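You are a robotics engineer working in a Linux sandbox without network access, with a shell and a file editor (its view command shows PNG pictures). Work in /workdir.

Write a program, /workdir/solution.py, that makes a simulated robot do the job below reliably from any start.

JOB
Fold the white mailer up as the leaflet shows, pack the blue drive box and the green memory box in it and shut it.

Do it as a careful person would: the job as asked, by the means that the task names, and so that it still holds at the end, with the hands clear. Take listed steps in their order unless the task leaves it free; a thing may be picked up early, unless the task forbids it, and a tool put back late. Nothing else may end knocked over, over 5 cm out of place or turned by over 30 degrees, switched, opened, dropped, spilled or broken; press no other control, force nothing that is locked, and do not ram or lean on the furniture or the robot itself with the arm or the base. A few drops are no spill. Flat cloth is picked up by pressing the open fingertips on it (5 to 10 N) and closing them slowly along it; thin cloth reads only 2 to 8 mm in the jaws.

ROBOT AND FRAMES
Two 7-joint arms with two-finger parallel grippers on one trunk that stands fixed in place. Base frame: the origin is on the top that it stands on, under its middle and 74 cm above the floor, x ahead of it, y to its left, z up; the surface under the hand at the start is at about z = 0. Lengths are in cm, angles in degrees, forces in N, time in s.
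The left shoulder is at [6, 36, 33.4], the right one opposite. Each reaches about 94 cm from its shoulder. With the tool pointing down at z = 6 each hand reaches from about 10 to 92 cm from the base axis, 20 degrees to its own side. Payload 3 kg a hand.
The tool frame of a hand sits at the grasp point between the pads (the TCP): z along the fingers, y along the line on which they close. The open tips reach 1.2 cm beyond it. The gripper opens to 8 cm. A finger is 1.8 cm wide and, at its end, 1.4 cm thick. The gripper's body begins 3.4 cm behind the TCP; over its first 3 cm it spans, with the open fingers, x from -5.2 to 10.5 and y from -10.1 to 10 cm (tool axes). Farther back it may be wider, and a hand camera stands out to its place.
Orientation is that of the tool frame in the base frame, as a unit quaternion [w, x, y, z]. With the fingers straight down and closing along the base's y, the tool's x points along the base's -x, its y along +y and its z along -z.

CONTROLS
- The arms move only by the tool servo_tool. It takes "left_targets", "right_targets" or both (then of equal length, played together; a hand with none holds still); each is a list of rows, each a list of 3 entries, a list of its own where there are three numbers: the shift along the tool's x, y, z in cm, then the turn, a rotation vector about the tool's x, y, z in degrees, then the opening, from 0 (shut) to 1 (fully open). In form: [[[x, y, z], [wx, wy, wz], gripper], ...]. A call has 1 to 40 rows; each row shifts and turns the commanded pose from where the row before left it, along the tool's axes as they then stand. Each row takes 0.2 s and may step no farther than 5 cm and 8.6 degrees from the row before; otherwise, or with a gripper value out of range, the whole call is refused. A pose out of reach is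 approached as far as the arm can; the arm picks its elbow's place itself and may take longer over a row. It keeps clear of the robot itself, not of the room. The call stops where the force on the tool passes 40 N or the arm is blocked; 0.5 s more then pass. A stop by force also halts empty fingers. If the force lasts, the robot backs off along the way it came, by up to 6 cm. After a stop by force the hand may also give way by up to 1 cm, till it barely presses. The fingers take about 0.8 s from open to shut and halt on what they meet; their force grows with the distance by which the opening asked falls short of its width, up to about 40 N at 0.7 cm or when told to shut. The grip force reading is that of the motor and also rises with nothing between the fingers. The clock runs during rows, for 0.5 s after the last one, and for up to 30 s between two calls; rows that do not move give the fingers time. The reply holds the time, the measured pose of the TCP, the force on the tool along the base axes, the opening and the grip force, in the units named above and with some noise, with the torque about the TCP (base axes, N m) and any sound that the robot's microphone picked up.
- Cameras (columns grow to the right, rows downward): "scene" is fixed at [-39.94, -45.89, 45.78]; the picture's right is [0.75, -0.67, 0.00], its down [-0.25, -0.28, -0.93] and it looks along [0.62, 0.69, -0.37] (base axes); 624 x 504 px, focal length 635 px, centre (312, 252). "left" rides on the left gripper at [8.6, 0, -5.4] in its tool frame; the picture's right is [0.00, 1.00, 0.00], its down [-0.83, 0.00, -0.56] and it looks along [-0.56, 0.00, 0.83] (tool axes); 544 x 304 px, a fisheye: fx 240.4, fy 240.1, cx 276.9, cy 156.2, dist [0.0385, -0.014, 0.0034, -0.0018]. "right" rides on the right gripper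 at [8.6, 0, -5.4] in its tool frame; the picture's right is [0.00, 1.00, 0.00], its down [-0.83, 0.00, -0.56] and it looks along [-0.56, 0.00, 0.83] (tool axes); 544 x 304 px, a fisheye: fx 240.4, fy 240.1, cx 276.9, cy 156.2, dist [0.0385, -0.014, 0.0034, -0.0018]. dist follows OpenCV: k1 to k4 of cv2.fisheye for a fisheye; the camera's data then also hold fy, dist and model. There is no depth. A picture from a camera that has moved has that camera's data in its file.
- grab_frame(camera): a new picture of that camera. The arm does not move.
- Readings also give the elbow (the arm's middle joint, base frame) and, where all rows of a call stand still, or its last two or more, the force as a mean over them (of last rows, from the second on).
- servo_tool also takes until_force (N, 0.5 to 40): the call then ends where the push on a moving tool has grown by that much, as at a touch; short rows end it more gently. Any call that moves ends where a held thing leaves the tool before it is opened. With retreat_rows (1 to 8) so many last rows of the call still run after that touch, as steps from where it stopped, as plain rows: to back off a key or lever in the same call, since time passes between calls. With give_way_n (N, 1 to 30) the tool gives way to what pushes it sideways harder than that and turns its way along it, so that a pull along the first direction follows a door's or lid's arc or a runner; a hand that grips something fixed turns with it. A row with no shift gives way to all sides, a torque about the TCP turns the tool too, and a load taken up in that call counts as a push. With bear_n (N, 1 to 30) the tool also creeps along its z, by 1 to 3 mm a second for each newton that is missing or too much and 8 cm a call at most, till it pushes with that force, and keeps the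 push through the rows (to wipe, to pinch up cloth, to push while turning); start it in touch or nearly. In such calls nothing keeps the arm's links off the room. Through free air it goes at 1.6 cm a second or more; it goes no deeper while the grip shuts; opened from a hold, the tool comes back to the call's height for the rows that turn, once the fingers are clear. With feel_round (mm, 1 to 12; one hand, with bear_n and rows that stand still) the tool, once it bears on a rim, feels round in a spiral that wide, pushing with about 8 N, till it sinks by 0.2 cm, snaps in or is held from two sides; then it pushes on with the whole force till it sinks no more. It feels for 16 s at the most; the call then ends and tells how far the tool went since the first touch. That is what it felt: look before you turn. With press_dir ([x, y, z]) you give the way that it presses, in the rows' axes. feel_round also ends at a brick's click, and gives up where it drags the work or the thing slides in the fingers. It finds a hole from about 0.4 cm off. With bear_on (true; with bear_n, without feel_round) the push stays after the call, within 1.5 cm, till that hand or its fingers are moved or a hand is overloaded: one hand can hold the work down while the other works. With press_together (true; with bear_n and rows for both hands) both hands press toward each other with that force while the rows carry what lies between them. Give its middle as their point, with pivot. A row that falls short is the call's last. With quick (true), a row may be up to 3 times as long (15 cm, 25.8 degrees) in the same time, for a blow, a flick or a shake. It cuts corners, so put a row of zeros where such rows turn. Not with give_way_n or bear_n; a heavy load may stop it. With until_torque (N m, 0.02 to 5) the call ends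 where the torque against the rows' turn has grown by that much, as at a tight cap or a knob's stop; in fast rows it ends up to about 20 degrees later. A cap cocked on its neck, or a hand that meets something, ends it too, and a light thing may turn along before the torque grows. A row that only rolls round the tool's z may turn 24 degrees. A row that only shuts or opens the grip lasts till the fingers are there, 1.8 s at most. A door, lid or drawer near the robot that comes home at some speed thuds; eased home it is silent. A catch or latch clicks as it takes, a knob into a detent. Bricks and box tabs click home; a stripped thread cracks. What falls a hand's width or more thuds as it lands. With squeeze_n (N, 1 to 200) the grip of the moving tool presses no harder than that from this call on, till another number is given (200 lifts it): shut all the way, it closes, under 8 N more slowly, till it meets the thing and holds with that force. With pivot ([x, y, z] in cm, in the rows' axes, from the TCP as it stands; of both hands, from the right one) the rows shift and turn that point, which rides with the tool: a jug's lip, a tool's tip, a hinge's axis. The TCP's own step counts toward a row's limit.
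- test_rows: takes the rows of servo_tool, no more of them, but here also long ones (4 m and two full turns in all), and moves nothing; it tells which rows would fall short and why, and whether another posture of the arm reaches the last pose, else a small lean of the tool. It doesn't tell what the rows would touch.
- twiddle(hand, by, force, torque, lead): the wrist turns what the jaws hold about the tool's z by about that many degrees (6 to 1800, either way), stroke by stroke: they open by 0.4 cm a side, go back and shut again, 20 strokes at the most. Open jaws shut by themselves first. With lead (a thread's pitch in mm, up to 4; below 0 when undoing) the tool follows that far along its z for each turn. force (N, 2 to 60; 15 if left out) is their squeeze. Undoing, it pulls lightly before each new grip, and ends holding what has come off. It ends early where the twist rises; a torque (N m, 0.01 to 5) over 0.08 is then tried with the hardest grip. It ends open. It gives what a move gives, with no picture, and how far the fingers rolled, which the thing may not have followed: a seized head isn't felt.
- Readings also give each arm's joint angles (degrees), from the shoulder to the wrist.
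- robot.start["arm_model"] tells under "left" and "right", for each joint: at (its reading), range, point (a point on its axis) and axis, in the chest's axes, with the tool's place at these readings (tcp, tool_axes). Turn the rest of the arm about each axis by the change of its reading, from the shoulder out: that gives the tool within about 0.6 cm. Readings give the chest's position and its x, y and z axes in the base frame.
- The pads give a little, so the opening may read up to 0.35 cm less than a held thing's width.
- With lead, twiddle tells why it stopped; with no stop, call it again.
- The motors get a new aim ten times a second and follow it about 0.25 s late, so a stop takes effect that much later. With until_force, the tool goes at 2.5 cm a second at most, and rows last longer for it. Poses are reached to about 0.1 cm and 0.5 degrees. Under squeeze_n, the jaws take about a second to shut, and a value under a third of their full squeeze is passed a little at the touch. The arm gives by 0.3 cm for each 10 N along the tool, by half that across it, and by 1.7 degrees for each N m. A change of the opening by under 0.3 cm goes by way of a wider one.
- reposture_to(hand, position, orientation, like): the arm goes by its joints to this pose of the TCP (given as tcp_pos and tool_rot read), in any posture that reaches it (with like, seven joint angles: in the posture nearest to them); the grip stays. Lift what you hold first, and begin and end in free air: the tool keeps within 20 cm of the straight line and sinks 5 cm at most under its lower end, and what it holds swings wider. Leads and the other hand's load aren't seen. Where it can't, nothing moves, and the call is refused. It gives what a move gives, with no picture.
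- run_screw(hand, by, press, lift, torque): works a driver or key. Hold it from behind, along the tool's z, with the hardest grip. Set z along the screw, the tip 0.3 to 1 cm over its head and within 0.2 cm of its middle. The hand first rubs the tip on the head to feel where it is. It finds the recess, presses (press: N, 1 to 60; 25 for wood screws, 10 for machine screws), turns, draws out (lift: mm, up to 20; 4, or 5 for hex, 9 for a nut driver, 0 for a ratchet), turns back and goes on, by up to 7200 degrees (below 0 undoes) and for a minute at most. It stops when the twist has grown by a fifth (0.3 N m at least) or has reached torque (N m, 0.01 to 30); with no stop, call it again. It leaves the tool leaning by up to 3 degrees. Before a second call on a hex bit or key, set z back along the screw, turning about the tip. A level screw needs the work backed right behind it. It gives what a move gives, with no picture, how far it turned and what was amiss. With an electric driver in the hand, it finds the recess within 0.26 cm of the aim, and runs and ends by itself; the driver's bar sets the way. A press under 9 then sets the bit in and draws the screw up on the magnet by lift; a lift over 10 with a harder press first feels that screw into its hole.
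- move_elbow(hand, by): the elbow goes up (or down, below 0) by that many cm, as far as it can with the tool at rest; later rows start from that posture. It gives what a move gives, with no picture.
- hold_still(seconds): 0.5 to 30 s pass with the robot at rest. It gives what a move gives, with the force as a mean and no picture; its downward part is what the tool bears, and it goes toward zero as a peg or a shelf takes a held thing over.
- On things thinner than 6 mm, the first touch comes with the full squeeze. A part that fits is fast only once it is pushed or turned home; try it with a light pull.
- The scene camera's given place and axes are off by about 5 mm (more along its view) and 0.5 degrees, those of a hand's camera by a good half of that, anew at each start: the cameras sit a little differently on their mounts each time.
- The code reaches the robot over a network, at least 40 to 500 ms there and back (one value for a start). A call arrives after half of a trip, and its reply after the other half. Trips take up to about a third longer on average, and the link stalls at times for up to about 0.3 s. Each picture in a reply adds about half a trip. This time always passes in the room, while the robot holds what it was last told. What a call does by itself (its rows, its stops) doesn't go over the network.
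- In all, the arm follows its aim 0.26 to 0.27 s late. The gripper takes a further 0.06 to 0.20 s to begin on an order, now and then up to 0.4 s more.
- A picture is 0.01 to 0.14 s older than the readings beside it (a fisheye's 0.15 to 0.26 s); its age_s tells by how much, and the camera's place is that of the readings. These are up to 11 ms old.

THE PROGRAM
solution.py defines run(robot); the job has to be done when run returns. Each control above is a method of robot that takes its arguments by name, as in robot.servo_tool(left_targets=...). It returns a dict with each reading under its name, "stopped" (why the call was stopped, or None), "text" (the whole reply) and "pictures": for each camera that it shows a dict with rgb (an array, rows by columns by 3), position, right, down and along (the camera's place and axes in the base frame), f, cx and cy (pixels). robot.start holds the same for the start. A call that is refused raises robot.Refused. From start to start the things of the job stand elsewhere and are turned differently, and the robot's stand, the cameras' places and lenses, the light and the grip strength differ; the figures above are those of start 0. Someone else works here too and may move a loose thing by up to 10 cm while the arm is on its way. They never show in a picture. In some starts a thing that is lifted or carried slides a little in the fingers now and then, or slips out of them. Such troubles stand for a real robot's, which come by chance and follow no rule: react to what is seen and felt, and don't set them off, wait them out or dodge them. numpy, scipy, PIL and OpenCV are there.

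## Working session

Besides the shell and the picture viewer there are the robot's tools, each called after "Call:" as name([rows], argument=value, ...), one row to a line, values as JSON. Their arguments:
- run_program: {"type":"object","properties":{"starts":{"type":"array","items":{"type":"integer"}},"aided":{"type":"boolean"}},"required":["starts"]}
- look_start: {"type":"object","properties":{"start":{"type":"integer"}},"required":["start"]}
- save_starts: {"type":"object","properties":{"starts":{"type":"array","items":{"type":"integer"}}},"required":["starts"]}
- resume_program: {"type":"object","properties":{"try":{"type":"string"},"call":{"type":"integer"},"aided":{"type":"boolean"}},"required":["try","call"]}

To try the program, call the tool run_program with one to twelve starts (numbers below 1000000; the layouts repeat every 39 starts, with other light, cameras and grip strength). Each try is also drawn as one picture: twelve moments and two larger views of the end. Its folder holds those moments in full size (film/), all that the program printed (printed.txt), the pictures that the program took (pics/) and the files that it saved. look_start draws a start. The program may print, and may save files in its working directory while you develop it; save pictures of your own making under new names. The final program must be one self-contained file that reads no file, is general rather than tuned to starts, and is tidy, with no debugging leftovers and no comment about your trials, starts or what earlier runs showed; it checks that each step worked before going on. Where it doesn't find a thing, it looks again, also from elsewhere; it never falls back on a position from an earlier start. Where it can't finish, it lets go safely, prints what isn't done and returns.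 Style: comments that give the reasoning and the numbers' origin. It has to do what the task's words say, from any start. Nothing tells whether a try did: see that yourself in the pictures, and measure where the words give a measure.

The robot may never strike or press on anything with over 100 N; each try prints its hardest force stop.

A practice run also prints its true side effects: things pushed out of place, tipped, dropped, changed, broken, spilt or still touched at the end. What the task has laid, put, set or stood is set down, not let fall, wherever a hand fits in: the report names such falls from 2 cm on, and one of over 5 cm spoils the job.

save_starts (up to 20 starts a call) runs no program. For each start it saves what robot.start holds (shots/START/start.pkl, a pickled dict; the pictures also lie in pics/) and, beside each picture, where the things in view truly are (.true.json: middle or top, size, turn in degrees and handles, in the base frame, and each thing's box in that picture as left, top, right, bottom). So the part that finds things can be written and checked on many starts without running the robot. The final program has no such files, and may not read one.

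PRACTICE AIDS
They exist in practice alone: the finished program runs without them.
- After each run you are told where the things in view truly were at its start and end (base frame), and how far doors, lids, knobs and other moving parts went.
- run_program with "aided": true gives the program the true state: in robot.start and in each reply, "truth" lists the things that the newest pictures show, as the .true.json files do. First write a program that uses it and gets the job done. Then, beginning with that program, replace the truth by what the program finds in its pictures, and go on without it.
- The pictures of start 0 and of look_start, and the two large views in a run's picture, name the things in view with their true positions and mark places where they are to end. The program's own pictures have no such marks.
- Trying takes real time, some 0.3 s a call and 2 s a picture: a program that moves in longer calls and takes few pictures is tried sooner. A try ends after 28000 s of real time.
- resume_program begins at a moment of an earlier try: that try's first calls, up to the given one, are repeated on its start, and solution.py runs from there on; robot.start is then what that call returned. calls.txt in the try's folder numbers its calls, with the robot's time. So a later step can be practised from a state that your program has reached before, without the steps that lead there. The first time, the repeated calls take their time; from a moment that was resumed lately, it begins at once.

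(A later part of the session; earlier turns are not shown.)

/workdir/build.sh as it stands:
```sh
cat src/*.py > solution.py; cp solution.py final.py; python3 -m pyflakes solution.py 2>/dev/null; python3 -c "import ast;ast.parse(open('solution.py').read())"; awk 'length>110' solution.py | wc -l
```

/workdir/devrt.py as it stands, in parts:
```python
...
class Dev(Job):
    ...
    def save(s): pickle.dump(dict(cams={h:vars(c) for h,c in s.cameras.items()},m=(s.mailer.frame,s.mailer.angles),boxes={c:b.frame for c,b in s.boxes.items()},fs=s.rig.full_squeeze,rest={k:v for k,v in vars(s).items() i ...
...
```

```bash
cd /workdir && sed -n 1,191p src/i_move.py; sed -n 280,326p src/i_move.py
```

```text
# ---------------------------------------------------------------- moving the work

MIDDLE, MEAN_RADIUS = vec(0, 5.5, 0), 13  # of the blank's area, which decide how it slides


def spot_of(frame):
    return vec(frame[0, 3], frame[1, 3], atan2(frame[1, 0], frame[0, 0]))


def way_to(frame, spot):
    """From a frame on the table to a spot (x, y, yaw), turning the short way."""
    way = spot - spot_of(frame)
    return vec(way[0], way[1], wrap(way[2]))


def frames_along(frame, spots):
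    frames = [frame]
    for spot in spots:
        start, way = spot_of(frames[-1]), way_to(frames[-1], spot)
        count = int(max(norm(way[:2]) / 4, abs(way[2]) / 12)) + 1
        frames += [on_table(*start + way * k / count) for k in range(1, count + 1)]
    return frames


def slide(point, move):
    """How the flat blank moves when this point of it is taken along by a fingertip."""
    motion = np.eye(4)
    for _ in range(10):
        lever = motion[:3, :3] @ (point - MIDDLE)
        angle = np.degrees(np.cross(lever, move / 10)[2] / (MEAN_RADIUS ** 2 + lever @ lever))
        motion = shift(*move / 10) @ motion @ shift(*point) @ rz(angle) @ shift(*-point)
    return motion


def flights(hand, start, end):
    """Ways for a load from one pose to another, on arcs round the shoulder.  (reposture_to often
    refuses a loaded hand, and would swing the load high and wide.)"""
    def polar(pose, point=(0, 0, 0)):
        x, y, z = apply(pose, point) - foot
        return np.hypot(x, y), atan2(y, x), z

    foot, wrist = SHOULDER * MIRROR[hand] * (1, 1, 0), (0, 0, -HAND_LENGTH)
    rotation = step_between(start, end)[1]
    long_way = -np.copysign(360, start[2, :3] @ rotation)
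    arches = (2, 2), (8, 8), (18, 18), (36, 12), (45, 22)  # each rises by the first, cut off at the second
    for (rise, top), bulge, spin in product(arches, (0, -5, 5, -10), (0, long_way)):
        ways = []
        for t, (radius, bearing, z) in zip(np.linspace(0, 1, 11), np.linspace(polar(start), polar(end), 11)):
            pose = rz(spin * t) @ start @ turn(rotation * t)
            radius += bulge * sin(180 * t)
            z += min(rise * sin(180 * t), top)
            pose[:3, 3] = foot + (radius * cos(bearing), radius * sin(bearing), z)
            # Close to the shoulder the hand leans, so that its wrist stays 31 cm out.
            lean = np.clip(3 * (31 - polar(pose, wrist)[0]), 0, 45 * abs(sin(180 * t)))
            pose[:3, :3] = (rz(bearing) @ ry(lean) @ rz(-bearing) @ pose)[:3, :3]
            ways.append(Way(pose, 0, 2))
        yield ways


class Transfer(NamedTuple):
    """A plan for taking a box, carrying it and putting it down."""
    rating: float
    taking: Plan
    flight: list
    putting: Plan


class Mover(Bench):
    """Brings the mailer and the boxes to other places."""

    def __init__(self, rig):
        super().__init__(rig)
        self.bad_places = []  # where a box could not be gripped

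    def table_round(self, frame, points):
        """How much bare table there is round these points."""
        return distance_from(~self.free)[footprint(apply(frame, points), 0)].min() - 0.7

    def is_on_table(self, frame, points):
        return self.table_round(frame, points) > 0.5

    def room_for(self, mailer):
        """Free space round the mailer.  Flat card slides under the robot's feet."""
        points = mailer.points()
        raised = np.insert(points[points[:, 2] > 0.8], 3, 0, 1)
        return min(self.fixed.query(points, distance_upper_bound=5)[0].min(),
                   gap(raised, FIXED_BALLS) if len(raised) else 5)

    def slides(self, spot):
        """Ways to bring the flat blank nearer to the spot: its motion, and strokes that make it."""
        frame = self.mailer.frame
        for x, y in [(0, y) for y in (-8, -3, 1, 3.5, 5.5, 8, 11, 15, 20, 24)] + [
                (x, y) for x in (-6, 6) for y in (3, 5.5, 8)] + [(-15, 2), (15, 2)]:
            point = vec(x, y, CARD)
            move = apply(inverse(frame) @ on_table(*spot), point) - point
            if self.is_on_table(frame, [point, point + 1.2 * move]):
                yield slide(point, move), [drag(point, rz(yaw) @ attitude(1, 0, lean, 15), move)
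                                           for lean in (14, -14, 32, -32) for yaw in range(0, 360, 90)]
        angle = np.clip(way_to(frame, spot)[2], -30, 30)
        s = np.copysign(1, angle)
        for point, push in (((18, -4.9 * s), (0, s)), ((-18, 4.9 * s), (0, -s)),
                            ((7.15 * s, 23.8), (-s, 0)), ((12.55 * s, 17.5), (-s, 0))):
            # Pushed on a far edge, it turns about a point on the other side of its middle.
            point, push = vec(*point, 0), vec(*push, 0)
            lever = np.cross(push, np.cross(point - MIDDLE, push))
            pivot = shift(*MIDDLE - lever * MEAN_RADIUS ** 2 / (lever @ lever))
            motions = [pivot @ rz(a) @ inverse(pivot) for a in np.linspace(0, angle, 5)]
            path = [point - 2.2 * push] + [apply(motion, point - 1.1 * push) for motion in motions]
            heading = atan2(push[1], push[0]) + angle / 2
            if abs(angle) > 4 and self.is_on_table(frame, path):
                yield motions[-1], [shove(path, rz(heading) @ attitude(1, swivel, 6, 3))
                                    for swivel in (0, 180)]

    def slide_plans(self, spot):
        def rest_of_way(option):
            way = way_to(frame @ option[0], spot)
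            return norm(way[:2]) + 3 * abs(way[2])  # a shift is more easily made than a turn

        frame = self.mailer.frame
        least_room = min(self.room_for(self.mailer), self.room_for(self.mailer.at(on_table(*spot))), 1) - 0.3
        for motion, strokes in sorted(self.slides(spot), key=rest_of_way):
            if (rest_of_way([motion]) < rest_of_way([np.eye(4)]) - 0.4
                    and self.room_for(self.mailer.at(frame @ motion)) > least_room):
                plan = best_of(self.plan(frame, hand, stroke) for stroke in strokes for hand in HANDS)
                yield plan.rating, plan, frames_along(frame, [spot_of(frame @ motion)])

    def carry_plans(self, spot):
        frame, angles = self.mailer.frame, self.mailer.angles
        frames, detour = frames_along(frame, [spot]), vec(0, 0, 0)
        for k in range(1, len(frames) - 1):  # bend the way round whatever stands near it
            detour = max((detour + (x, y, 0) for x, y in product(range(-2, 3), repeat=2)),
                         key=lambda d: min(self.room_for(self.mailer.at(shift(*d) @ frames[k])), 2.5)
                         - norm(d) / 20)
            frames[k] = shift(*detour) @ frames[k]
        if angles["inner", 1] > 75:
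            grips = [take_front(-2.5 * np.copysign(1, side * lean), attitude(side, 0, lean), angles["front"])
                     for lean in (0, 15, -15) for side in (1, -1)]
            grips += [take_side(side, 8) for side in (1, -1)
                      if angles["inner", side] > 75 and angles["wing", side] < 45]
        else:
            grips = [take_ear(side, end, angles[wall], pitch, swivel)
                     for pitch, swivel, (wall, end), side in product(
                         (20, 0, -20), (-90, 90), (("front", -1), ("back", 1)), (1, -1))
                     if angles[wall + " ear", side] > 70 and angles["top", side] < 20
                     and (pitch >= 0 or wall == "front" or angles["back"] < 10)]
        for share in (1, 0.7, 0.4):
            part = frames[:max(round(share * len(frames)), 2)]
            plan = best_of(self.plan(frame, hand, carry(grip, inverse(frame) @ part[1:]))
                           for grip in grips for hand in HANDS)
            yield plan.rating, plan, part

    def plan_move(self, spot):
        """One stroke that brings the mailer nearer to the spot, and the frames it goes through."""
        has_handle = any(self.mailer.angles["back ear", side] > 70 for side in (1, -1))
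        best = best_of((self.carry_plans if has_handle else self.slide_plans)(spot), enough=1)
        if best[0] < -0.5:
            raise Mishap("no hand has room to move the mailer")
        return best[1:]

    # ------------------------------------------------------------ the two boxes

    def search_box(self, colour):
        x, y, _ = self.boxes[colour].frame[:3, 3]
        if not (self.spot_box(colour, [self.view_over(x, y, 13)], 16)
                or any(self.spot_box(colour, self.survey(), 100) for _ in range(3))):
            raise Unfinished("finding the %s box" % colour)

    def is_on_edge(self, colour):
        return self.boxes[colour].panels is ON_EDGE[colour]

    def bystanders(self, colour, mailer):
        """What a hand that handles this box has to keep clear of; flat card is no hindrance."""
        bodies = [mailer] + [box for name, box in self.boxes.items() if name != colour]
        points = np.concatenate([POST_BALLS[:1, :3]] + [body.points() for body in bodies])
        return Room(self.fixed, points[points[:, 2] > 0.7], np.zeros(0))

    def plan_beside(self, room, frame, hand, stroke):
        """A plan for a stroke on which the hand touches nothing of this room."""
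        free = room.round_hand(poses_of(frame, stroke), max(way.opening for way in stroke)) + 1
        plan = self.plan(frame, hand, stroke) if free > 1 else Plan(-np.inf)
        return plan._replace(rating=min(plan.rating, free))

    def pick_plans(self, frame, room, tilts, least=1):
        """A box close under a shoulder is out of that arm's reach unless the hand is tilted."""
        hands = sorted(HANDS, key=lambda hand: -SIDE[hand] * frame[1, 3])
        for hand, tilt, half_turn in product(hands, tilts, (0, 180)):
            along = 2.5 * sin(tilt) * cos(half_turn)
            plan = self.plan_beside(room, frame, hand, pick(along, rz(half_turn) @ ry(180 + tilt)))
            if plan.rating > least:
                yield plan

                           for stroke in strokes for hand in HANDS)
            return plan.rating, plan, move

        room = self.bystanders(colour, self.mailer)
        self.bad_places.append(top)
        moves = [length * vec(cos(a), sin(a), 0) for length in (6, 10, 14) for a in range(-105, 106, 15)]
        _, plan, move = best_of(map(plan_drag, sorted(moves, key=hindrance)[:12]), 1)[:3]
        for hand in HANDS:  # open jaws would not be let near an arm's foot
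            self.rig.set_jaws(hand, 0)
        self.carry_out(plan or Plan(-np.inf))
        self.boxes[colour] = box.at(shift(*move) @ box.frame)
        self.search_box(colour)

    def waiting_places(self, colour, hand, zone):
        """Frames on free table within this hand's reach and outside the zone, the best first."""
        box, taken = self.boxes[colour], self.taken_cells(colour)
        reach = norm((GRID - SHOULDER * MIRROR[hand])[..., :2])
        # A plain posture reaches no nearer than 30 cm, and the way to the mailer should be short.
        score = np.minimum(distance_from(zone), 6) + np.minimum(distance_from(taken), 7) / 3
        score -= norm(GRID - (33, 20 * SIDE[hand], 0)) / 20 + np.clip((31.5 - reach) / 2, 0, 3)
        score[(distance_from(taken) < 4) | (reach < 22) | (reach > 75) | (GRID[..., 0] < 5)] = 0
        while score.max() > 0.5:
            x, y, _ = best = GRID.reshape(-1, 3)[score.argmax()]
            score[norm(GRID - best) < 5] = 0
            for frame in (on_table(x, y, yaw) for yaw in range(0, 360, 45)):
                if not np.any(footprint(box.at(frame).points(), 1) & (zone | taken)):
                    yield frame

    def set_aside(self, colour, zone):
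        """Put a box where it is out of the way and easily taken, or at least drag it nearer."""
        def plans(taking):
            stroke = put(taking.stroke[3].pose, BOX_SIZE[colour][1], 3.5)
            for frame in islice(self.waiting_places(colour, taking.hand, zone), 24):
                putting = self.plan_beside(room, frame, taking.hand, stroke)
                if putting.rating > 1.5 and any(self.pick_plans(frame, room, (0,), 2)):
                    yield from islice(self.transfer_plans(colour, taking, putting, self.mailer), 6)

        room = self.bystanders(colour, self.mailer)
        takings = self.pick_plans(self.boxes[colour].frame, room, (0, 15, -15, 30, -30, 42, -42))
        plan = best_of((plan for taking in takings for plan in plans(taking)), 1.3)
        if plan.rating < 0.5 or self.is_on_edge(colour):
            return self.draw_out(colour)
        self.transfer(colour, plan)
        if not self.spot_box(colour, [self.snap(plan.taking.hand)], 6):
            raise Mishap("the box is not where it was put")
```

```bash
cd /workdir && sh build.sh && diff good2.py solution.py; grep -n -i -E "trial|start [0-9]|seed|debug|todo|open\(|pickle|truth|earlier" solution.py | cut -c1-140
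```

```text
0
1269c1269
<     goes across it, with the hand pitched to pass between the lid and the front wall."""
---
>     goes across it, front edge first, for the hand is pitched to pass between lid and front wall."""
1274c1274
<         grips = [tips((0, 0.5, 4.15), (0, 0, 0), attitude(side, swivel, 0, 26), 0)
---
>         grips = [tips((0, 0.1, 3.85), (0, 0, 0), attitude(side, swivel, 0, 23), 0)
```

Call:
run_program(starts=[1177,1178,1179,1180,1181,1182,1183,1184,1185,1186,1187,1188], aided=false)

```text
start 1177: the program ran to its end; ended at 914 s after 330 calls; force stops 0; side effects: none; picture: runs/151_start1177/film.png
truly, at the start (base frame, cm): white mailer middle [24.1, 0.5, 0.2], turned 78.0 degrees; blue drive box middle [31.8, -32.2, 0.8], turned -137.0 degrees; white mailer inside top [23.7, 0.6, 0.3], turned 78.0 degrees; green memory box middle [26.2, 37.4, 0.8], turned 153.0 degrees; white mailer right inner wall middle [28.1, 18.4, 0.2], turned to 0.0 degrees (shut 90.0, open 0.0); white mailer left front ear middle [29.8, -11.8, 0.2], turned to -0.0 degrees (shut 90.0, open 0.0); white mailer right front ear middle [34.5, 9.4, 0.2], turned to -0.0 degrees (shut 90.0, open 0.0); white mailer right wall top middle [27.4, 15.3, 0.2], turned to 0.0 degrees (shut 90.0, open 0.0); white mailer front wall middle [32.2, -1.2, 0.2], turned to 0.0 degrees (shut 90.0, open 0.0); white mailer right outer wall middle [26.7, 12.1, 0.2], turned to -0.0 degrees (shut 90.0, open 0.0); white mailer left outer wall middle [21.6, -11.0, 0.2], turned to -0.0 degrees (shut 90.0, open 0.0); white mailer left wall top middle [20.9, -14.2, 0.2], turned to 0.0 degrees (shut 90.0, open 0.0); white mailer left inner wall middle [20.2, -17.3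, 0.2], turned to 0.0 degrees (shut 90.0, open 0.0)
truly, at the end (base frame, cm): white mailer left wall top middle [23.6, -17.2, 6.1], turned to 83.9 degrees (shut 90.0, open 0.0); white mailer left lid wing middle [24.1, -16.4, 3.9], turned to 92.2 degrees (shut 90.0, open 0.0); white mailer left outer wall middle [23.4, -17.4, 3.1], turned to 89.6 degrees (shut 90.0, open 0.0); white mailer left inner wall middle [23.8, -16.8, 3.2], turned to 95.4 degrees (shut 90.0, open 0.0)
truly, parts that move: white mailer right inner wall turns from 90 (shut) to 0 (open) degrees: 0 at the start, 0 to 109.5 on the way, 90.6 at the end; white mailer left front ear turns from 90 (shut) to 0 (open) degrees: -0 at the start, -0 to 144.8 on the way, 89.4 at the end; white mailer right front ear turns from 90 (shut) to 0 (open) degrees: -0 at the start, -0 to 144.3 on the way, 89.4 at the end; white mailer right wall top turns from 90 (shut) to 0 (open) degrees: 0 at the start, 0 to 96.9 on the way, 88.7 at the end; white mailer front wall turns from 90 (shut) to 0 (open) degrees: 0 at the start, -0.2 to 86.9 on the way, 83.8 at the end; white mailer right outer wall turns from 90 (shut) to 0 (open) degrees: -0 at the start, -0 to 90.5 on the way, 89.5 at the end; white mailer left outer wall turns from 90 (shut) to 0 (open) degrees: -0 at the start, -0 to 90.4 on the way, 89.6 at the end; white mailer left wall top turns from 90 (shut) to 0 (open) degrees: 0 at the start, -0.6 to 90 on the way, 83.9 at the end
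Done: find the things
Done: fold the mailer
Done: pack the two boxes
Done: shut the mailer

start 1178: the program ran to its end; ended at 1100 s after 393 calls; force stops 0; side effects: none; picture: runs/151_start1178/film.png
truly, at the start (base frame, cm): white mailer middle [8.9, -17.5, 0.2], turned -74.0 degrees; blue drive box middle [20.0, 11.1, 0.8], turned -78.0 degrees; white mailer inside top [9.3, -17.3, 0.3], turned -74.0 degrees; green memory box middle [34.5, -42.1, 0.8], turned -82.0 degrees; mailer leaflet middle [48.9, -5.1, 13.3], turned -70.0 degrees; white mailer tuck flap middle [32.3, -10.9, 0.2], turned to -0.0 degrees (shut 90.0, open 0.0); white mailer lid middle [24.8, -13.0, 0.2], turned to -0.0 degrees (shut 90.0, open 0.0); white mailer right lid wing middle [27.5, -22.4, 0.2], turned to 0.0 degrees (shut 90.0, open 0.0); white mailer left lid wing middle [22.2, -3.5, 0.2], turned to 0.0 degrees (shut 90.0, open 0.0); mug middle [63.0, -65.0, 4.8], turned -50.0 degrees; white mailer back wall middle [16.9, -15.2, 0.2], turned to -0.0 degrees (shut 90.0, open 0.0); insulating tape middle [66.0, -51.0, 1.0], turned -90.0 degrees; white mailer right back ear middle [19.7, -25.7, 0.2], turned to 0.0 degrees (shut 90.0, open 0.0); white mailer left back ear middle [13.8, -4.8, 0.2], turned to 0.0 degrees (shut 90.0, open 0.0)
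truly, at the end (base frame, cm): white mailer left wall top middle [26.1, -18.3, 6.1], turned to 88.5 degrees (shut 90.0, open 0.0); white mailer left outer wall middle [26.2, -18.6, 3.1], turned to 89.5 degrees (shut 90.0, open 0.0); white mailer left lid wing middle [25.9, -17.4, 3.9], turned to 91.6 degrees (shut 90.0, open 0.0); white mailer left inner wall middle [26.0, -17.9, 3.2], turned to 90.8 degrees (shut 90.0, open 0.0)
truly, parts that move: white mailer tuck flap turns from 90 (shut) to 0 (open) degrees: -0 at the start, -0 to 100.1 on the way, 90.4 at the end; white mailer lid turns from 90 (shut) to 0 (open) degrees: -0 at the start, -1.8 to 88.6 on the way, 88.6 at the end; white mailer right lid wing turns from 90 (shut) to 0 (open) degrees: 0 at the start, 0 to 163.3 on the way, 92.5 at the end; white mailer left lid wing turns from 90 (shut) to 0 (open) degrees: 0 at the start, -1 to 160.5 on the way, 91.6 at the end; white mailer back wall turns from 90 (shut) to 0 (open) degrees: -0 at the start, -0.3 to 91.3 on the way, 91.3 at the end; white mailer right back ear turns from 90 (shut) to 0 (open) degrees: 0 at the start, 0 to 144.5 on the way, 89.5 at the end; white mailer left back ear turns from 90 (shut) to 0 (open) degrees: 0 at the start, 0 to 143.8 on the way, 89.5 at the end; white mailer right inner wall turns from 90 (shut) to 0 (open) degrees: 0 at the start, 0 to 109.3 on the way, 98.7 at the end
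Done: find the things
Done: fold the mailer
Done: pack the two boxes
Done: shut the mailer

start 1179: the program ran to its end; ended at 954 s after 333 calls; force stops 0; side effects: none; picture: runs/151_start1179/film.png
truly, at the start (base frame, cm): white mailer middle [25.7, -4.4, 0.2], turned 88.0 degrees; blue drive box middle [28.4, -33.6, 0.8], turned 65.0 degrees; white mailer inside top [25.3, -4.4, 0.3], turned 88.0 degrees; green memory box middle [28.6, 28.8, 0.8], turned 47.0 degrees; white mailer left front ear middle [33.5, -15.6, 0.2], turned to -0.0 degrees (shut 90.0, open 0.0); white mailer right front ear middle [34.4, 6.1, 0.2], turned to -0.0 degrees (shut 90.0, open 0.0); white mailer left inner wall middle [25.0, -22.7, 0.2], turned to 0.0 degrees (shut 90.0, open 0.0); white mailer left wall top middle [25.2, -19.5, 0.2], turned to 0.0 degrees (shut 90.0, open 0.0); white mailer left outer wall middle [25.3, -16.2, 0.2], turned to -0.0 degrees (shut 90.0, open 0.0); white mailer right inner wall middle [26.5, 13.9, 0.2], turned to 0.0 degrees (shut 90.0, open 0.0)
truly, at the end (base frame, cm): white mailer middle [28.0, -10.0, 0.2], turned 60.0 degrees; white mailer left wall top middle [23.7, -17.3, 6.1], turned to 85.8 degrees (shut 90.0, open 0.0); white mailer left outer wall middle [23.6, -17.6, 3.1], turned to 89.5 degrees (shut 90.0, open 0.0); white mailer left lid wing middle [24.2, -16.6, 3.8], turned to 92.1 degrees (shut 90.0, open 0.0); white mailer left inner wall middle [23.9, -17.0, 3.2], turned to 93.4 degrees (shut 90.0, open 0.0)
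truly, parts that move: white mailer left front ear turns from 90 (shut) to 0 (open) degrees: -0 at the start, -0 to 146.6 on the way, 89.4 at the end; white mailer right front ear turns from 90 (shut) to 0 (open) degrees: -0 at the start, -0 to 143.5 on the way, 89.4 at the end; white mailer left inner wall turns from 90 (shut) to 0 (open) degrees: 0 at the start, 0 to 109.5 on the way, 93.4 at the end; white mailer left wall top turns from 90 (shut) to 0 (open) degrees: 0 at the start, -0.6 to 89.9 on the way, 85.8 at the end; white mailer left outer wall turns from 90 (shut) to 0 (open) degrees: -0 at the start, -0.1 to 90 on the way, 89.5 at the end; white mailer right inner wall turns from 90 (shut) to 0 (open) degrees: 0 at the start, 0 to 110.7 on the way, 90.9 at the end; white mailer right wall top turns from 90 (shut) to 0 (open) degrees: 0 at the start, 0 to 98.1 on the way, 88.4 at the end; white mailer right back ear turns from 90 (shut) to 0 (open) degrees: 0 at the start, 0 to 143.5 on the way, 89.5 at the end
Done: find the things
Done: fold the mailer
Done: pack the two boxes
Done: shut the mailer

start 1180: the program ran to its end; ended at 1131 s after 360 calls; force stops 1, the hardest at 42 N; side effects: none; picture: runs/151_start1180/film.png
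truly, at the start (base frame, cm): white mailer middle [21.1, -2.2, 0.2], turned 90.0 degrees; blue drive box middle [30.6, -29.8, 0.8], turned -65.0 degrees; white mailer inside top [20.7, -2.2, 0.3], turned 90.0 degrees; green memory box middle [29.6, 29.7, 0.8], turned 146.0 degrees; white mailer left front ear middle [29.3, -13.1, 0.2], turned to -0.0 degrees (shut 90.0, open 0.0); white mailer front wall middle [29.4, -2.2, 0.2], turned to 0.0 degrees (shut 90.0, open 0.0)
truly, at the end (base frame, cm): white mailer middle [27.9, -9.5, 0.2], turned 60.0 degrees; white mailer left wall top middle [23.7, -16.9, 6.1], turned to 85.5 degrees (shut 90.0, open 0.0); white mailer left outer wall middle [23.6, -17.2, 3.1], turned to 89.5 degrees (shut 90.0, open 0.0); white mailer left lid wing middle [24.1, -16.1, 3.8], turned to 91.8 degrees (shut 90.0, open 0.0); white mailer left inner wall middle [23.9, -16.6, 3.2], turned to 93.8 degrees (shut 90.0, open 0.0)
truly, parts that move: white mailer left front ear turns from 90 (shut) to 0 (open) degrees: -0 at the start, -0 to 140.7 on the way, 89.4 at the end; white mailer front wall turns from 90 (shut) to 0 (open) degrees: 0 at the start, -0.1 to 86.7 on the way, 83.9 at the end; white mailer left inner wall turns from 90 (shut) to 0 (open) degrees: 0 at the start, 0 to 110 on the way, 93.8 at the end; white mailer right inner wall turns from 90 (shut) to 0 (open) degrees: 0 at the start, 0 to 108.9 on the way, 91 at the end; white mailer right wall top turns from 90 (shut) to 0 (open) degrees: 0 at the start, 0 to 97.9 on the way, 88.3 at the end; white mailer right outer wall turns from 90 (shut) to 0 (open) degrees: -0 at the start, -0 to 90.4 on the way, 89.5 at the end; white mailer right back ear turns from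 90 (shut) to 0 (open) degrees: 0 at the start, 0 to 142.2 on the way, 89.5 at the end; white mailer right front ear turns from 90 (shut) to 0 (open) degrees: -0 at the start, -0 to 141.6 on the way, 89.4 at the end
Done: find the things
setting the blue box aside: stopped in row 6 (right hand): the held thing left the tool; the commanded pose is now the measured one
setting the blue box aside: stopped in row 6 (right hand): the held thing left the tool; the commanded pose is now the measured one
Done: fold the mailer
Done: pack the two boxes
Done: shut the mailer

start 1181: the program ran to its end; ended at 911 s after 345 calls; force stops 1, the hardest at 40 N; side effects: none; picture: runs/151_start1181/film.png
truly, at the start (base frame, cm): white mailer middle [24.7, -1.2, 0.2], turned 86.0 degrees; blue drive box middle [24.8, -34.0, 0.8], turned 127.0 degrees; white mailer inside top [24.3, -1.2, 0.3], turned 86.0 degrees; green memory box middle [7.3, 20.3, 0.8], turned -56.0 degrees; white mailer left front ear middle [32.0, -12.7, 0.2], turned to -0.0 degrees (shut 90.0, open 0.0); white mailer right front ear middle [33.7, 9.0, 0.2], turned to -0.0 degrees (shut 90.0, open 0.0); white mailer left inner wall middle [23.3, -19.5, 0.2], turned to 0.0 degrees (shut 90.0, open 0.0); white mailer left wall top middle [23.5, -16.3, 0.2], turned to 0.0 degrees (shut 90.0, open 0.0); white mailer left outer wall middle [23.8, -13.0, 0.2], turned to -0.0 degrees (shut 90.0, open 0.0); white mailer front wall middle [33.0, -1.9, 0.2], turned to 0.0 degrees (shut 90.0, open 0.0); white mailer right inner wall middle [26.1, 17.0, 0.2], turned to 0.0 degrees (shut 90.0, open 0.0); white mailer right wall top middle [25.9, 13.8, 0.2], turned to 0.0 degrees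 (shut 90.0, open 0.0)
truly, at the end (base frame, cm): white mailer left wall top middle [23.3, -17.4, 6.1], turned to 85.8 degrees (shut 90.0, open 0.0); white mailer left lid wing middle [23.7, -16.8, 3.9], turned to 88.9 degrees (shut 90.0, open 0.0); white mailer left outer wall middle [23.1, -17.7, 3.1], turned to 89.5 degrees (shut 90.0, open 0.0); white mailer left inner wall middle [23.5, -17.1, 3.2], turned to 93.5 degrees (shut 90.0, open 0.0)
truly, parts that move: white mailer left front ear turns from 90 (shut) to 0 (open) degrees: -0 at the start, -0 to 144.7 on the way, 89.4 at the end; white mailer right front ear turns from 90 (shut) to 0 (open) degrees: -0 at the start, -0 to 145.2 on the way, 89.4 at the end; white mailer left inner wall turns from 90 (shut) to 0 (open) degrees: 0 at the start, 0 to 110.2 on the way, 93.5 at the end; white mailer left wall top turns from 90 (shut) to 0 (open) degrees: 0 at the start, -0.7 to 90.2 on the way, 85.8 at the end; white mailer left outer wall turns from 90 (shut) to 0 (open) degrees: -0 at the start, -0 to 90.5 on the way, 89.5 at the end; white mailer front wall turns from 90 (shut) to 0 (open) degrees: 0 at the start, -0.3 to 86.5 on the way, 83.9 at the end; white mailer right inner wall turns from 90 (shut) to 0 (open) degrees: 0 at the start, 0 to 104 on the way, 90.3 at the end; white mailer right wall top turns from 90 (shut) to 0 (open) degrees: 0 at the start, 0 to 97.9 on the way, 89 at the end
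Done: find the things
Done: fold the mailer
packing the green box: the box is no longer where it was
Done: pack the two boxes
Done: shut the mailer

start 1182: the program ran to its end; ended at 920 s after 319 calls; force stops 0; side effects: none; picture: runs/151_start1182/film.png
truly, at the start (base frame, cm): white mailer middle [20.7, -6.6, 0.2], turned 72.0 degrees; blue drive box middle [27.0, -35.5, 0.8], turned -1.0 degrees; white mailer inside top [20.4, -6.5, 0.3], turned 72.0 degrees; green memory box middle [10.0, 19.1, 0.8], turned 103.0 degrees; white mailer right front ear middle [31.9, 1.1, 0.2], turned to -0.0 degrees (shut 90.0, open 0.0)
truly, at the end (base frame, cm): white mailer left wall top middle [24.0, -17.0, 6.1], turned to 86.1 degrees (shut 90.0, open 0.0); white mailer left front ear middle [26.8, -18.6, 3.2], turned to 89.4 degrees (shut 90.0, open 0.0); white mailer left outer wall middle [23.8, -17.2, 3.1], turned to 89.5 degrees (shut 90.0, open 0.0); white mailer left lid wing middle [23.8, -15.9, 3.9], turned to 89.7 degrees (shut 90.0, open 0.0); white mailer left inner wall middle [24.2, -16.6, 3.2], turned to 93.2 degrees (shut 90.0, open 0.0)
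truly, parts that move: white mailer right front ear turns from 90 (shut) to 0 (open) degrees: -0 at the start, -0 to 143.6 on the way, 89.4 at the end; white mailer left front ear turns from 90 (shut) to 0 (open) degrees: -0 at the start, -0 to 144.9 on the way, 89.4 at the end; white mailer left inner wall turns from 90 (shut) to 0 (open) degrees: 0 at the start, 0 to 111.8 on the way, 93.2 at the end; white mailer right inner wall turns from 90 (shut) to 0 (open) degrees: 0 at the start, 0 to 109.8 on the way, 89.8 at the end; white mailer right wall top turns from 90 (shut) to 0 (open) degrees: 0 at the start, 0 to 91.9 on the way, 89.5 at the end; white mailer right back ear turns from 90 (shut) to 0 (open) degrees: 0 at the start, 0 to 142.4 on the way, 89.4 at the end; white mailer right outer wall turns from 90 (shut) to 0 (open) degrees: -0 at the start, -0 to 90.5 on the way, 89.5 at the end; white mailer right lid wing turns from 90 (shut) to 0 (open) degrees: 0 at the start, 0 to 160 on the way, 92 at the end
Done: find the things
Done: fold the mailer
Done: pack the two boxes
Done: shut the mailer

start 1183: the program ran to its end; ended at 1027 s after 334 calls; force stops 1, the hardest at 40 N; side effects: none; picture: runs/151_start1183/film.png
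truly, at the start (base frame, cm): white mailer middle [18.6, 12.8, 0.2], turned 102.0 degrees; blue drive box middle [16.1, -20.2, 0.8], turned 18.0 degrees; white mailer inside top [18.3, 12.7, 0.3], turned 102.0 degrees; green memory box middle [20.3, 54.6, 0.8], turned -77.0 degrees; white mailer left front ear middle [28.9, 3.8, 0.2], turned to -0.0 degrees (shut 90.0, open 0.0); white mailer front wall middle [26.8, 14.5, 0.2], turned to 0.0 degrees (shut 90.0, open 0.0); white mailer left outer wall middle [21.0, 1.3, 0.2], turned to -0.0 degrees (shut 90.0, open 0.0); white mailer left wall top middle [21.7, -2.0, 0.2], turned to 0.0 degrees (shut 90.0, open 0.0); white mailer left inner wall middle [22.4, -5.1, 0.2], turned to 0.0 degrees (shut 90.0, open 0.0); white mailer right front ear middle [24.5, 25.1, 0.2], turned to -0.0 degrees (shut 90.0, open 0.0); white mailer left back ear middle [12.8, 0.5, 0.2], turned to 0.0 degrees (shut 90.0, open 0.0); white mailer right outer wall middle [16.2, 24.4, 0.2], turned to -0.0 degrees (shut 90.0, open 0.0); white mailer back wall middle [10.5, 11.1, 0.2], turned to -0.0 degrees (shut 90.0, open 0.0)
truly, at the end (base frame, cm): white mailer left wall top middle [23.9, -17.0, 6.1], turned to 84.9 degrees (shut 90.0, open 0.0); white mailer left lid wing middle [24.3, -16.3, 3.9], turned to 88.9 degrees (shut 90.0, open 0.0); white mailer left outer wall middle [23.7, -17.3, 3.1], turned to 89.5 degrees (shut 90.0, open 0.0); white mailer left inner wall middle [24.1, -16.6, 3.2], turned to 94.4 degrees (shut 90.0, open 0.0)
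truly, parts that move: white mailer left front ear turns from 90 (shut) to 0 (open) degrees: -0 at the start, -0 to 143.1 on the way, 89.4 at the end; white mailer front wall turns from 90 (shut) to 0 (open) degrees: 0 at the start, -0.2 to 89.1 on the way, 83.8 at the end; white mailer left outer wall turns from 90 (shut) to 0 (open) degrees: -0 at the start, -0.1 to 90.4 on the way, 89.5 at the end; white mailer left wall top turns from 90 (shut) to 0 (open) degrees: 0 at the start, -0.7 to 90.4 on the way, 84.9 at the end; white mailer left inner wall turns from 90 (shut) to 0 (open) degrees: 0 at the start, 0 to 110.5 on the way, 94.4 at the end; white mailer right front ear turns from 90 (shut) to 0 (open) degrees: -0 at the start, -0 to 143.4 on the way, 89.4 at the end; white mailer left back ear turns from 90 (shut) to 0 (open) degrees: 0 at the start, 0 to 144.6 on the way, 89.5 at the end; white mailer right outer wall turns from 90 (shut) to 0 (open) degrees: -0 at the start, -0 to 90.4 on the way, 89.5 at the end
Done: find the things
Done: fold the mailer
Done: pack the two boxes
Done: shut the mailer

start 1184: the program ran to its end; ended at 943 s after 320 calls; force stops 0; side effects: none; picture: runs/151_start1184/film.png
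truly, at the start (base frame, cm): white mailer middle [30.0, -16.2, 0.2], turned 73.0 degrees; blue drive box middle [25.2, -45.6, 0.8], turned 20.0 degrees; white mailer inside top [29.6, -16.1, 0.3], turned 73.0 degrees; green memory box middle [18.8, 12.4, 0.8], turned 157.0 degrees; white mailer right front ear middle [41.1, -8.3, 0.2], turned to -0.0 degrees (shut 90.0, open 0.0); white mailer front wall middle [37.9, -18.7, 0.2], turned to 0.0 degrees (shut 90.0, open 0.0); white mailer right outer wall middle [33.5, -5.0, 0.2], turned to -0.0 degrees (shut 90.0, open 0.0); white mailer right wall top middle [34.5, -1.9, 0.2], turned to 0.0 degrees (shut 90.0, open 0.0); white mailer right inner wall middle [35.5, 1.2, 0.2], turned to 0.0 degrees (shut 90.0, open 0.0); white mailer left front ear middle [34.5, -29.1, 0.2], turned to -0.0 degrees (shut 90.0, open 0.0)
truly, at the end (base frame, cm): white mailer left wall top middle [23.5, -17.3, 6.1], turned to 86.4 degrees (shut 90.0, open 0.0); white mailer left lid wing middle [23.9, -16.7, 3.9], turned to 88.9 degrees (shut 90.0, open 0.0); white mailer left outer wall middle [23.3, -17.6, 3.1], turned to 89.5 degrees (shut 90.0, open 0.0); white mailer left inner wall middle [23.7, -17.0, 3.2], turned to 92.9 degrees (shut 90.0, open 0.0)
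truly, parts that move: white mailer right front ear turns from 90 (shut) to 0 (open) degrees: -0 at the start, -0 to 141 on the way, 89.4 at the end; white mailer front wall turns from 90 (shut) to 0 (open) degrees: 0 at the start, 0 to 86.8 on the way, 83.9 at the end; white mailer right outer wall turns from 90 (shut) to 0 (open) degrees: -0 at the start, -0 to 90.5 on the way, 89.5 at the end; white mailer right wall top turns from 90 (shut) to 0 (open) degrees: 0 at the start, 0 to 98.1 on the way, 89 at the end; white mailer right inner wall turns from 90 (shut) to 0 (open) degrees: 0 at the start, 0 to 107.8 on the way, 90.3 at the end; white mailer left front ear turns from 90 (shut) to 0 (open) degrees: -0 at the start, -0 to 142.9 on the way, 89.4 at the end; white mailer left inner wall turns from 90 (shut) to 0 (open) degrees: 0 at the start, 0 to 109 on the way, 92.9 at the end; white mailer left wall top turns from 90 (shut) to 0 (open) degrees: 0 at the start, -0.6 to 90.3 on the way, 86.4 at the end
Done: find the things
Done: fold the mailer
Done: pack the two boxes
Done: shut the mailer

start 1185: the program ran to its end; ended at 931 s after 322 calls; force stops 2, the hardest at 40 N; side effects: none; picture: runs/151_start1185/film.png
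truly, at the start (base frame, cm): white mailer middle [21.4, -5.7, 0.2], turned 71.0 degrees; blue drive box middle [27.0, -27.7, 0.8], turned 28.0 degrees; white mailer inside top [21.0, -5.6, 0.3], turned 71.0 degrees; green memory box middle [20.3, 21.6, 0.8], turned -174.0 degrees; white mailer left front ear middle [25.6, -18.7, 0.2], turned to -0.0 degrees (shut 90.0, open 0.0); white mailer right front ear middle [32.7, 1.9, 0.2], turned to -0.0 degrees (shut 90.0, open 0.0); white mailer front wall middle [29.3, -8.4, 0.2], turned to 0.0 degrees (shut 90.0, open 0.0); white mailer right inner wall middle [27.3, 11.6, 0.2], turned to 0.0 degrees (shut 90.0, open 0.0); white mailer right wall top middle [26.3, 8.5, 0.2], turned to 0.0 degrees (shut 90.0, open 0.0); white mailer right outer wall middle [25.2, 5.4, 0.2], turned to -0.0 degrees (shut 90.0, open 0.0); white mailer left outer wall middle [17.6, -16.9, 0.2], turned to -0.0 degrees (shut 90.0, open 0.0); white mailer left wall top middle [16.5, -20.0, 0.2], turned to 0.0 degrees (shut 90.0, open 0.0); white mailer left inner wall middle [15.4, -23.1, 0.2], turned to 0.0 degrees (shut 90.0, open 0.0)
truly, at the end (base frame, cm): white mailer left wall top middle [23.5, -16.9, 6.1], turned to 82.5 degrees (shut 90.0, open 0.0); white mailer left front ear middle [26.4, -18.5, 3.2], turned to 89.4 degrees (shut 90.0, open 0.0); white mailer left lid wing middle [23.9, -16.2, 3.9], turned to 90.3 degrees (shut 90.0, open 0.0); white mailer left outer wall middle [23.3, -17.2, 3.1], turned to 89.6 degrees (shut 90.0, open 0.0); white mailer left inner wall middle [23.7, -16.6, 3.2], turned to 96.8 degrees (shut 90.0, open 0.0)
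truly, parts that move: white mailer left front ear turns from 90 (shut) to 0 (open) degrees: -0 at the start, -0 to 142.8 on the way, 89.4 at the end; white mailer right front ear turns from 90 (shut) to 0 (open) degrees: -0 at the start, -0 to 146.2 on the way, 89.4 at the end; white mailer front wall turns from 90 (shut) to 0 (open) degrees: 0 at the start, -0.5 to 87.7 on the way, 83.7 at the end; white mailer right inner wall turns from 90 (shut) to 0 (open) degrees: 0 at the start, 0 to 109.6 on the way, 91.5 at the end; white mailer right wall top turns from 90 (shut) to 0 (open) degrees: 0 at the start, 0 to 97.7 on the way, 87.8 at the end; white mailer right outer wall turns from 90 (shut) to 0 (open) degrees: -0 at the start, -0 to 90.3 on the way, 89.5 at the end; white mailer left outer wall turns from 90 (shut) to 0 (open) degrees: -0 at the start, -0.1 to 90.3 on the way, 89.6 at the end; white mailer left wall top turns from 90 (shut) to 0 (open) degrees: 0 at the start, -0.7 to 89.5 on the way, 82.5 at the end
Done: find the things
Done: fold the mailer
Done: pack the two boxes
Done: shut the mailer

start 1186: the program ran to its end; ended at 1082 s after 342 calls; force stops 0; side effects: none; picture: runs/151_start1186/film.png
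truly, at the start (base frame, cm): white mailer middle [24.2, 13.2, 0.2], turned 97.0 degrees; blue drive box middle [2.8, -14.7, 0.8], turned 14.0 degrees; white mailer inside top [23.8, 13.1, 0.3], turned 97.0 degrees; green memory box middle [25.7, 47.5, 0.8], turned 68.0 degrees; white mailer left front ear middle [33.6, 3.3, 0.2], turned to -0.0 degrees (shut 90.0, open 0.0); white mailer front wall middle [32.5, 14.1, 0.2], turned to 0.0 degrees (shut 90.0, open 0.0); white mailer left wall top middle [26.0, -1.8, 0.2], turned to 0.0 degrees (shut 90.0, open 0.0); white mailer left outer wall middle [25.6, 1.4, 0.2], turned to -0.0 degrees (shut 90.0, open 0.0); white mailer left inner wall middle [26.4, -5.0, 0.2], turned to 0.0 degrees (shut 90.0, open 0.0)
truly, at the end (base frame, cm): white mailer middle [27.8, -9.8, 0.2], turned 60.0 degrees; white mailer left wall top middle [23.5, -17.2, 6.1], turned to 87.7 degrees (shut 90.0, open 0.0); white mailer left front ear middle [26.4, -18.9, 3.2], turned to 89.4 degrees (shut 90.0, open 0.0); white mailer left outer wall middle [23.4, -17.5, 3.1], turned to 89.5 degrees (shut 90.0, open 0.0); white mailer left lid wing middle [23.6, -16.2, 3.8], turned to 92.2 degrees (shut 90.0, open 0.0); white mailer left inner wall middle [23.7, -16.9, 3.2], turned to 91.6 degrees (shut 90.0, open 0.0)
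truly, parts that move: white mailer left front ear turns from 90 (shut) to 0 (open) degrees: -0 at the start, -0 to 144.2 on the way, 89.4 at the end; white mailer front wall turns from 90 (shut) to 0 (open) degrees: 0 at the start, -0.1 to 88.5 on the way, 84.1 at the end; white mailer left wall top turns from 90 (shut) to 0 (open) degrees: 0 at the start, -0.7 to 90.9 on the way, 87.7 at the end; white mailer left outer wall turns from 90 (shut) to 0 (open) degrees: -0 at the start, -0.1 to 90.1 on the way, 89.5 at the end; white mailer left inner wall turns from 90 (shut) to 0 (open) degrees: 0 at the start, 0 to 108.8 on the way, 91.6 at the end; white mailer right inner wall turns from 90 (shut) to 0 (open) degrees: 0 at the start, -0.1 to 105.1 on the way, 89.4 at the end; white mailer right wall top turns from 90 (shut) to 0 (open) degrees: 0 at the start, 0 to 98.2 on the way, 90 at the end; white mailer right front ear turns from 90 (shut) to 0 (open) degrees: -0 at the start, -0 to 143.5 on the way, 89.4 at the end
Done: find the things
Done: fold the mailer
Done: pack the two boxes
Done: shut the mailer

start 1187: the program ran to its end; ended at 865 s after 323 calls; force stops 0; side effects: none; picture: runs/151_start1187/film.png
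truly, at the start (base frame, cm): white mailer middle [21.9, -21.2, 0.2], turned 51.0 degrees; blue drive box middle [22.5, -57.5, 0.8], turned -62.0 degrees; white mailer inside top [21.6, -21.0, 0.3], turned 51.0 degrees; green memory box middle [9.3, 19.6, 0.8], turned 156.0 degrees; white mailer right inner wall middle [33.4, -6.9, 0.2], turned to 0.0 degrees (shut 90.0, open 0.0); white mailer right front ear middle [35.1, -17.9, 0.2], turned to -0.0 degrees (shut 90.0, open 0.0); white mailer right wall top middle [31.4, -9.4, 0.2], turned to 0.0 degrees (shut 90.0, open 0.0); white mailer right outer wall middle [29.3, -12.0, 0.2], turned to -0.0 degrees (shut 90.0, open 0.0)
truly, at the end (base frame, cm): white mailer left wall top middle [23.6, -17.5, 6.1], turned to 84.7 degrees (shut 90.0, open 0.0); white mailer left front ear middle [26.5, -19.2, 3.2], turned to 89.4 degrees (shut 90.0, open 0.0); white mailer left outer wall middle [23.5, -17.8, 3.1], turned to 89.5 degrees (shut 90.0, open 0.0); white mailer left lid wing middle [24.1, -16.7, 3.8], turned to 92.6 degrees (shut 90.0, open 0.0); white mailer left inner wall middle [23.8, -17.2, 3.2], turned to 94.6 degrees (shut 90.0, open 0.0)
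truly, parts that move: white mailer right inner wall turns from 90 (shut) to 0 (open) degrees: 0 at the start, 0 to 100 on the way, 89.9 at the end; white mailer right front ear turns from 90 (shut) to 0 (open) degrees: -0 at the start, -0 to 143.3 on the way, 89.4 at the end; white mailer right wall top turns from 90 (shut) to 0 (open) degrees: 0 at the start, 0 to 98.9 on the way, 89.4 at the end; white mailer right outer wall turns from 90 (shut) to 0 (open) degrees: -0 at the start, -0 to 90.4 on the way, 89.5 at the end; white mailer left front ear turns from 90 (shut) to 0 (open) degrees: -0 at the start, -0 to 144.9 on the way, 89.4 at the end; white mailer front wall turns from 90 (shut) to 0 (open) degrees: 0 at the start, -0.1 to 87.6 on the way, 83.9 at the end; white mailer left outer wall turns from 90 (shut) to 0 (open) degrees: -0 at the start, -0 to 90.3 on the way, 89.5 at the end; white mailer left wall top turns from 90 (shut) to 0 (open) degrees: 0 at the start, -0.6 to 90.4 on the way, 84.7 at the end
Done: find the things
Done: fold the mailer
Done: pack the two boxes
Done: shut the mailer

start 1188: the program ran to its end; ended at 1078 s after 367 calls; force stops 0; side effects: none; picture: runs/151_start1188/film.png
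truly, at the start (base frame, cm): white mailer middle [12.8, -19.1, 0.2], turned -69.0 degrees; blue drive box middle [31.0, 14.7, 0.8], turned 85.0 degrees; white mailer inside top [13.1, -18.9, 0.3], turned -69.0 degrees; green memory box middle [14.3, -59.2, 0.8], turned -149.0 degrees; mailer leaflet middle [52.4, -18.2, 13.3], turned -92.0 degrees; white mailer tuck flap middle [35.6, -10.5, 0.2], turned to -0.0 degrees (shut 90.0, open 0.0)
truly, at the end (base frame, cm): white mailer left wall top middle [26.3, -18.5, 6.1], turned to 89.1 degrees (shut 90.0, open 0.0); white mailer left outer wall middle [26.4, -18.8, 3.1], turned to 89.5 degrees (shut 90.0, open 0.0); white mailer left lid wing middle [26.2, -17.7, 4.0], turned to 88.7 degrees (shut 90.0, open 0.0); white mailer left inner wall middle [26.2, -18.1, 3.2], turned to 90.4 degrees (shut 90.0, open 0.0); mailer leaflet middle [52.4, -18.2, 13.3], turned -92.0 degrees
truly, parts that move: white mailer tuck flap turns from 90 (shut) to 0 (open) degrees: -0 at the start, -0 to 98.8 on the way, 90.7 at the end; white mailer right inner wall turns from 90 (shut) to 0 (open) degrees: 0 at the start, 0 to 111.7 on the way, 91.5 at the end; white mailer right wall top turns from 90 (shut) to 0 (open) degrees: 0 at the start, -0.4 to 98.2 on the way, 87.8 at the end; white mailer right back ear turns from 90 (shut) to 0 (open) degrees: 0 at the start, 0 to 144.2 on the way, 89.5 at the end; white mailer right outer wall turns from 90 (shut) to 0 (open) degrees: -0 at the start, -0 to 90.5 on the way, 89.5 at the end; white mailer right lid wing turns from 90 (shut) to 0 (open) degrees: 0 at the start, 0 to 156 on the way, 89.6 at the end; white mailer right front ear turns from 90 (shut) to 0 (open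) degrees: -0 at the start, -0 to 142.4 on the way, 89.4 at the end; white mailer left lid wing turns from 90 (shut) to 0 (open) degrees: 0 at the start, -0.9 to 151 on the way, 88.7 at the end
Done: find the things
Done: fold the mailer
Done: pack the two boxes
Done: shut the mailer
```

```bash
cd /workdir && cp solution.py good3.py && cp -r src src_151 && cat > endviews.py <<'EOF'
import sys, glob
from PIL import Image, ImageDraw
dirs = sorted(glob.glob('runs/%s_start*' % sys.argv[1]))
W, H = 290, 250
sheet = Image.new('RGB', (W * 6, H * ((len(dirs) + 2) // 3)))
for i, d in enumerate(dirs):
    pics = sorted(glob.glob(d + '/pics/*.png')); n = [int(p.split('/')[-1][:3]) for p in pics]
    before = max(k for k in range(len(n) - 1) if n[k + 1] - n[k] > 8)
    for j, p in enumerate((pics[before], pics[-1])):
        im = Image.open(p).convert('RGB').crop((130, 20, 420, 270))
        ImageDraw.Draw(im).text((4, 4), d[-4:], fill=(255, 255, 0))
        sheet.paste(im, (W * (2 * (i % 3) + j), H * (i // 3)))
sheet.save('/tmp/end_hand.png')
EOF
python3 endviews.py 151
```

```text
(no output)
```

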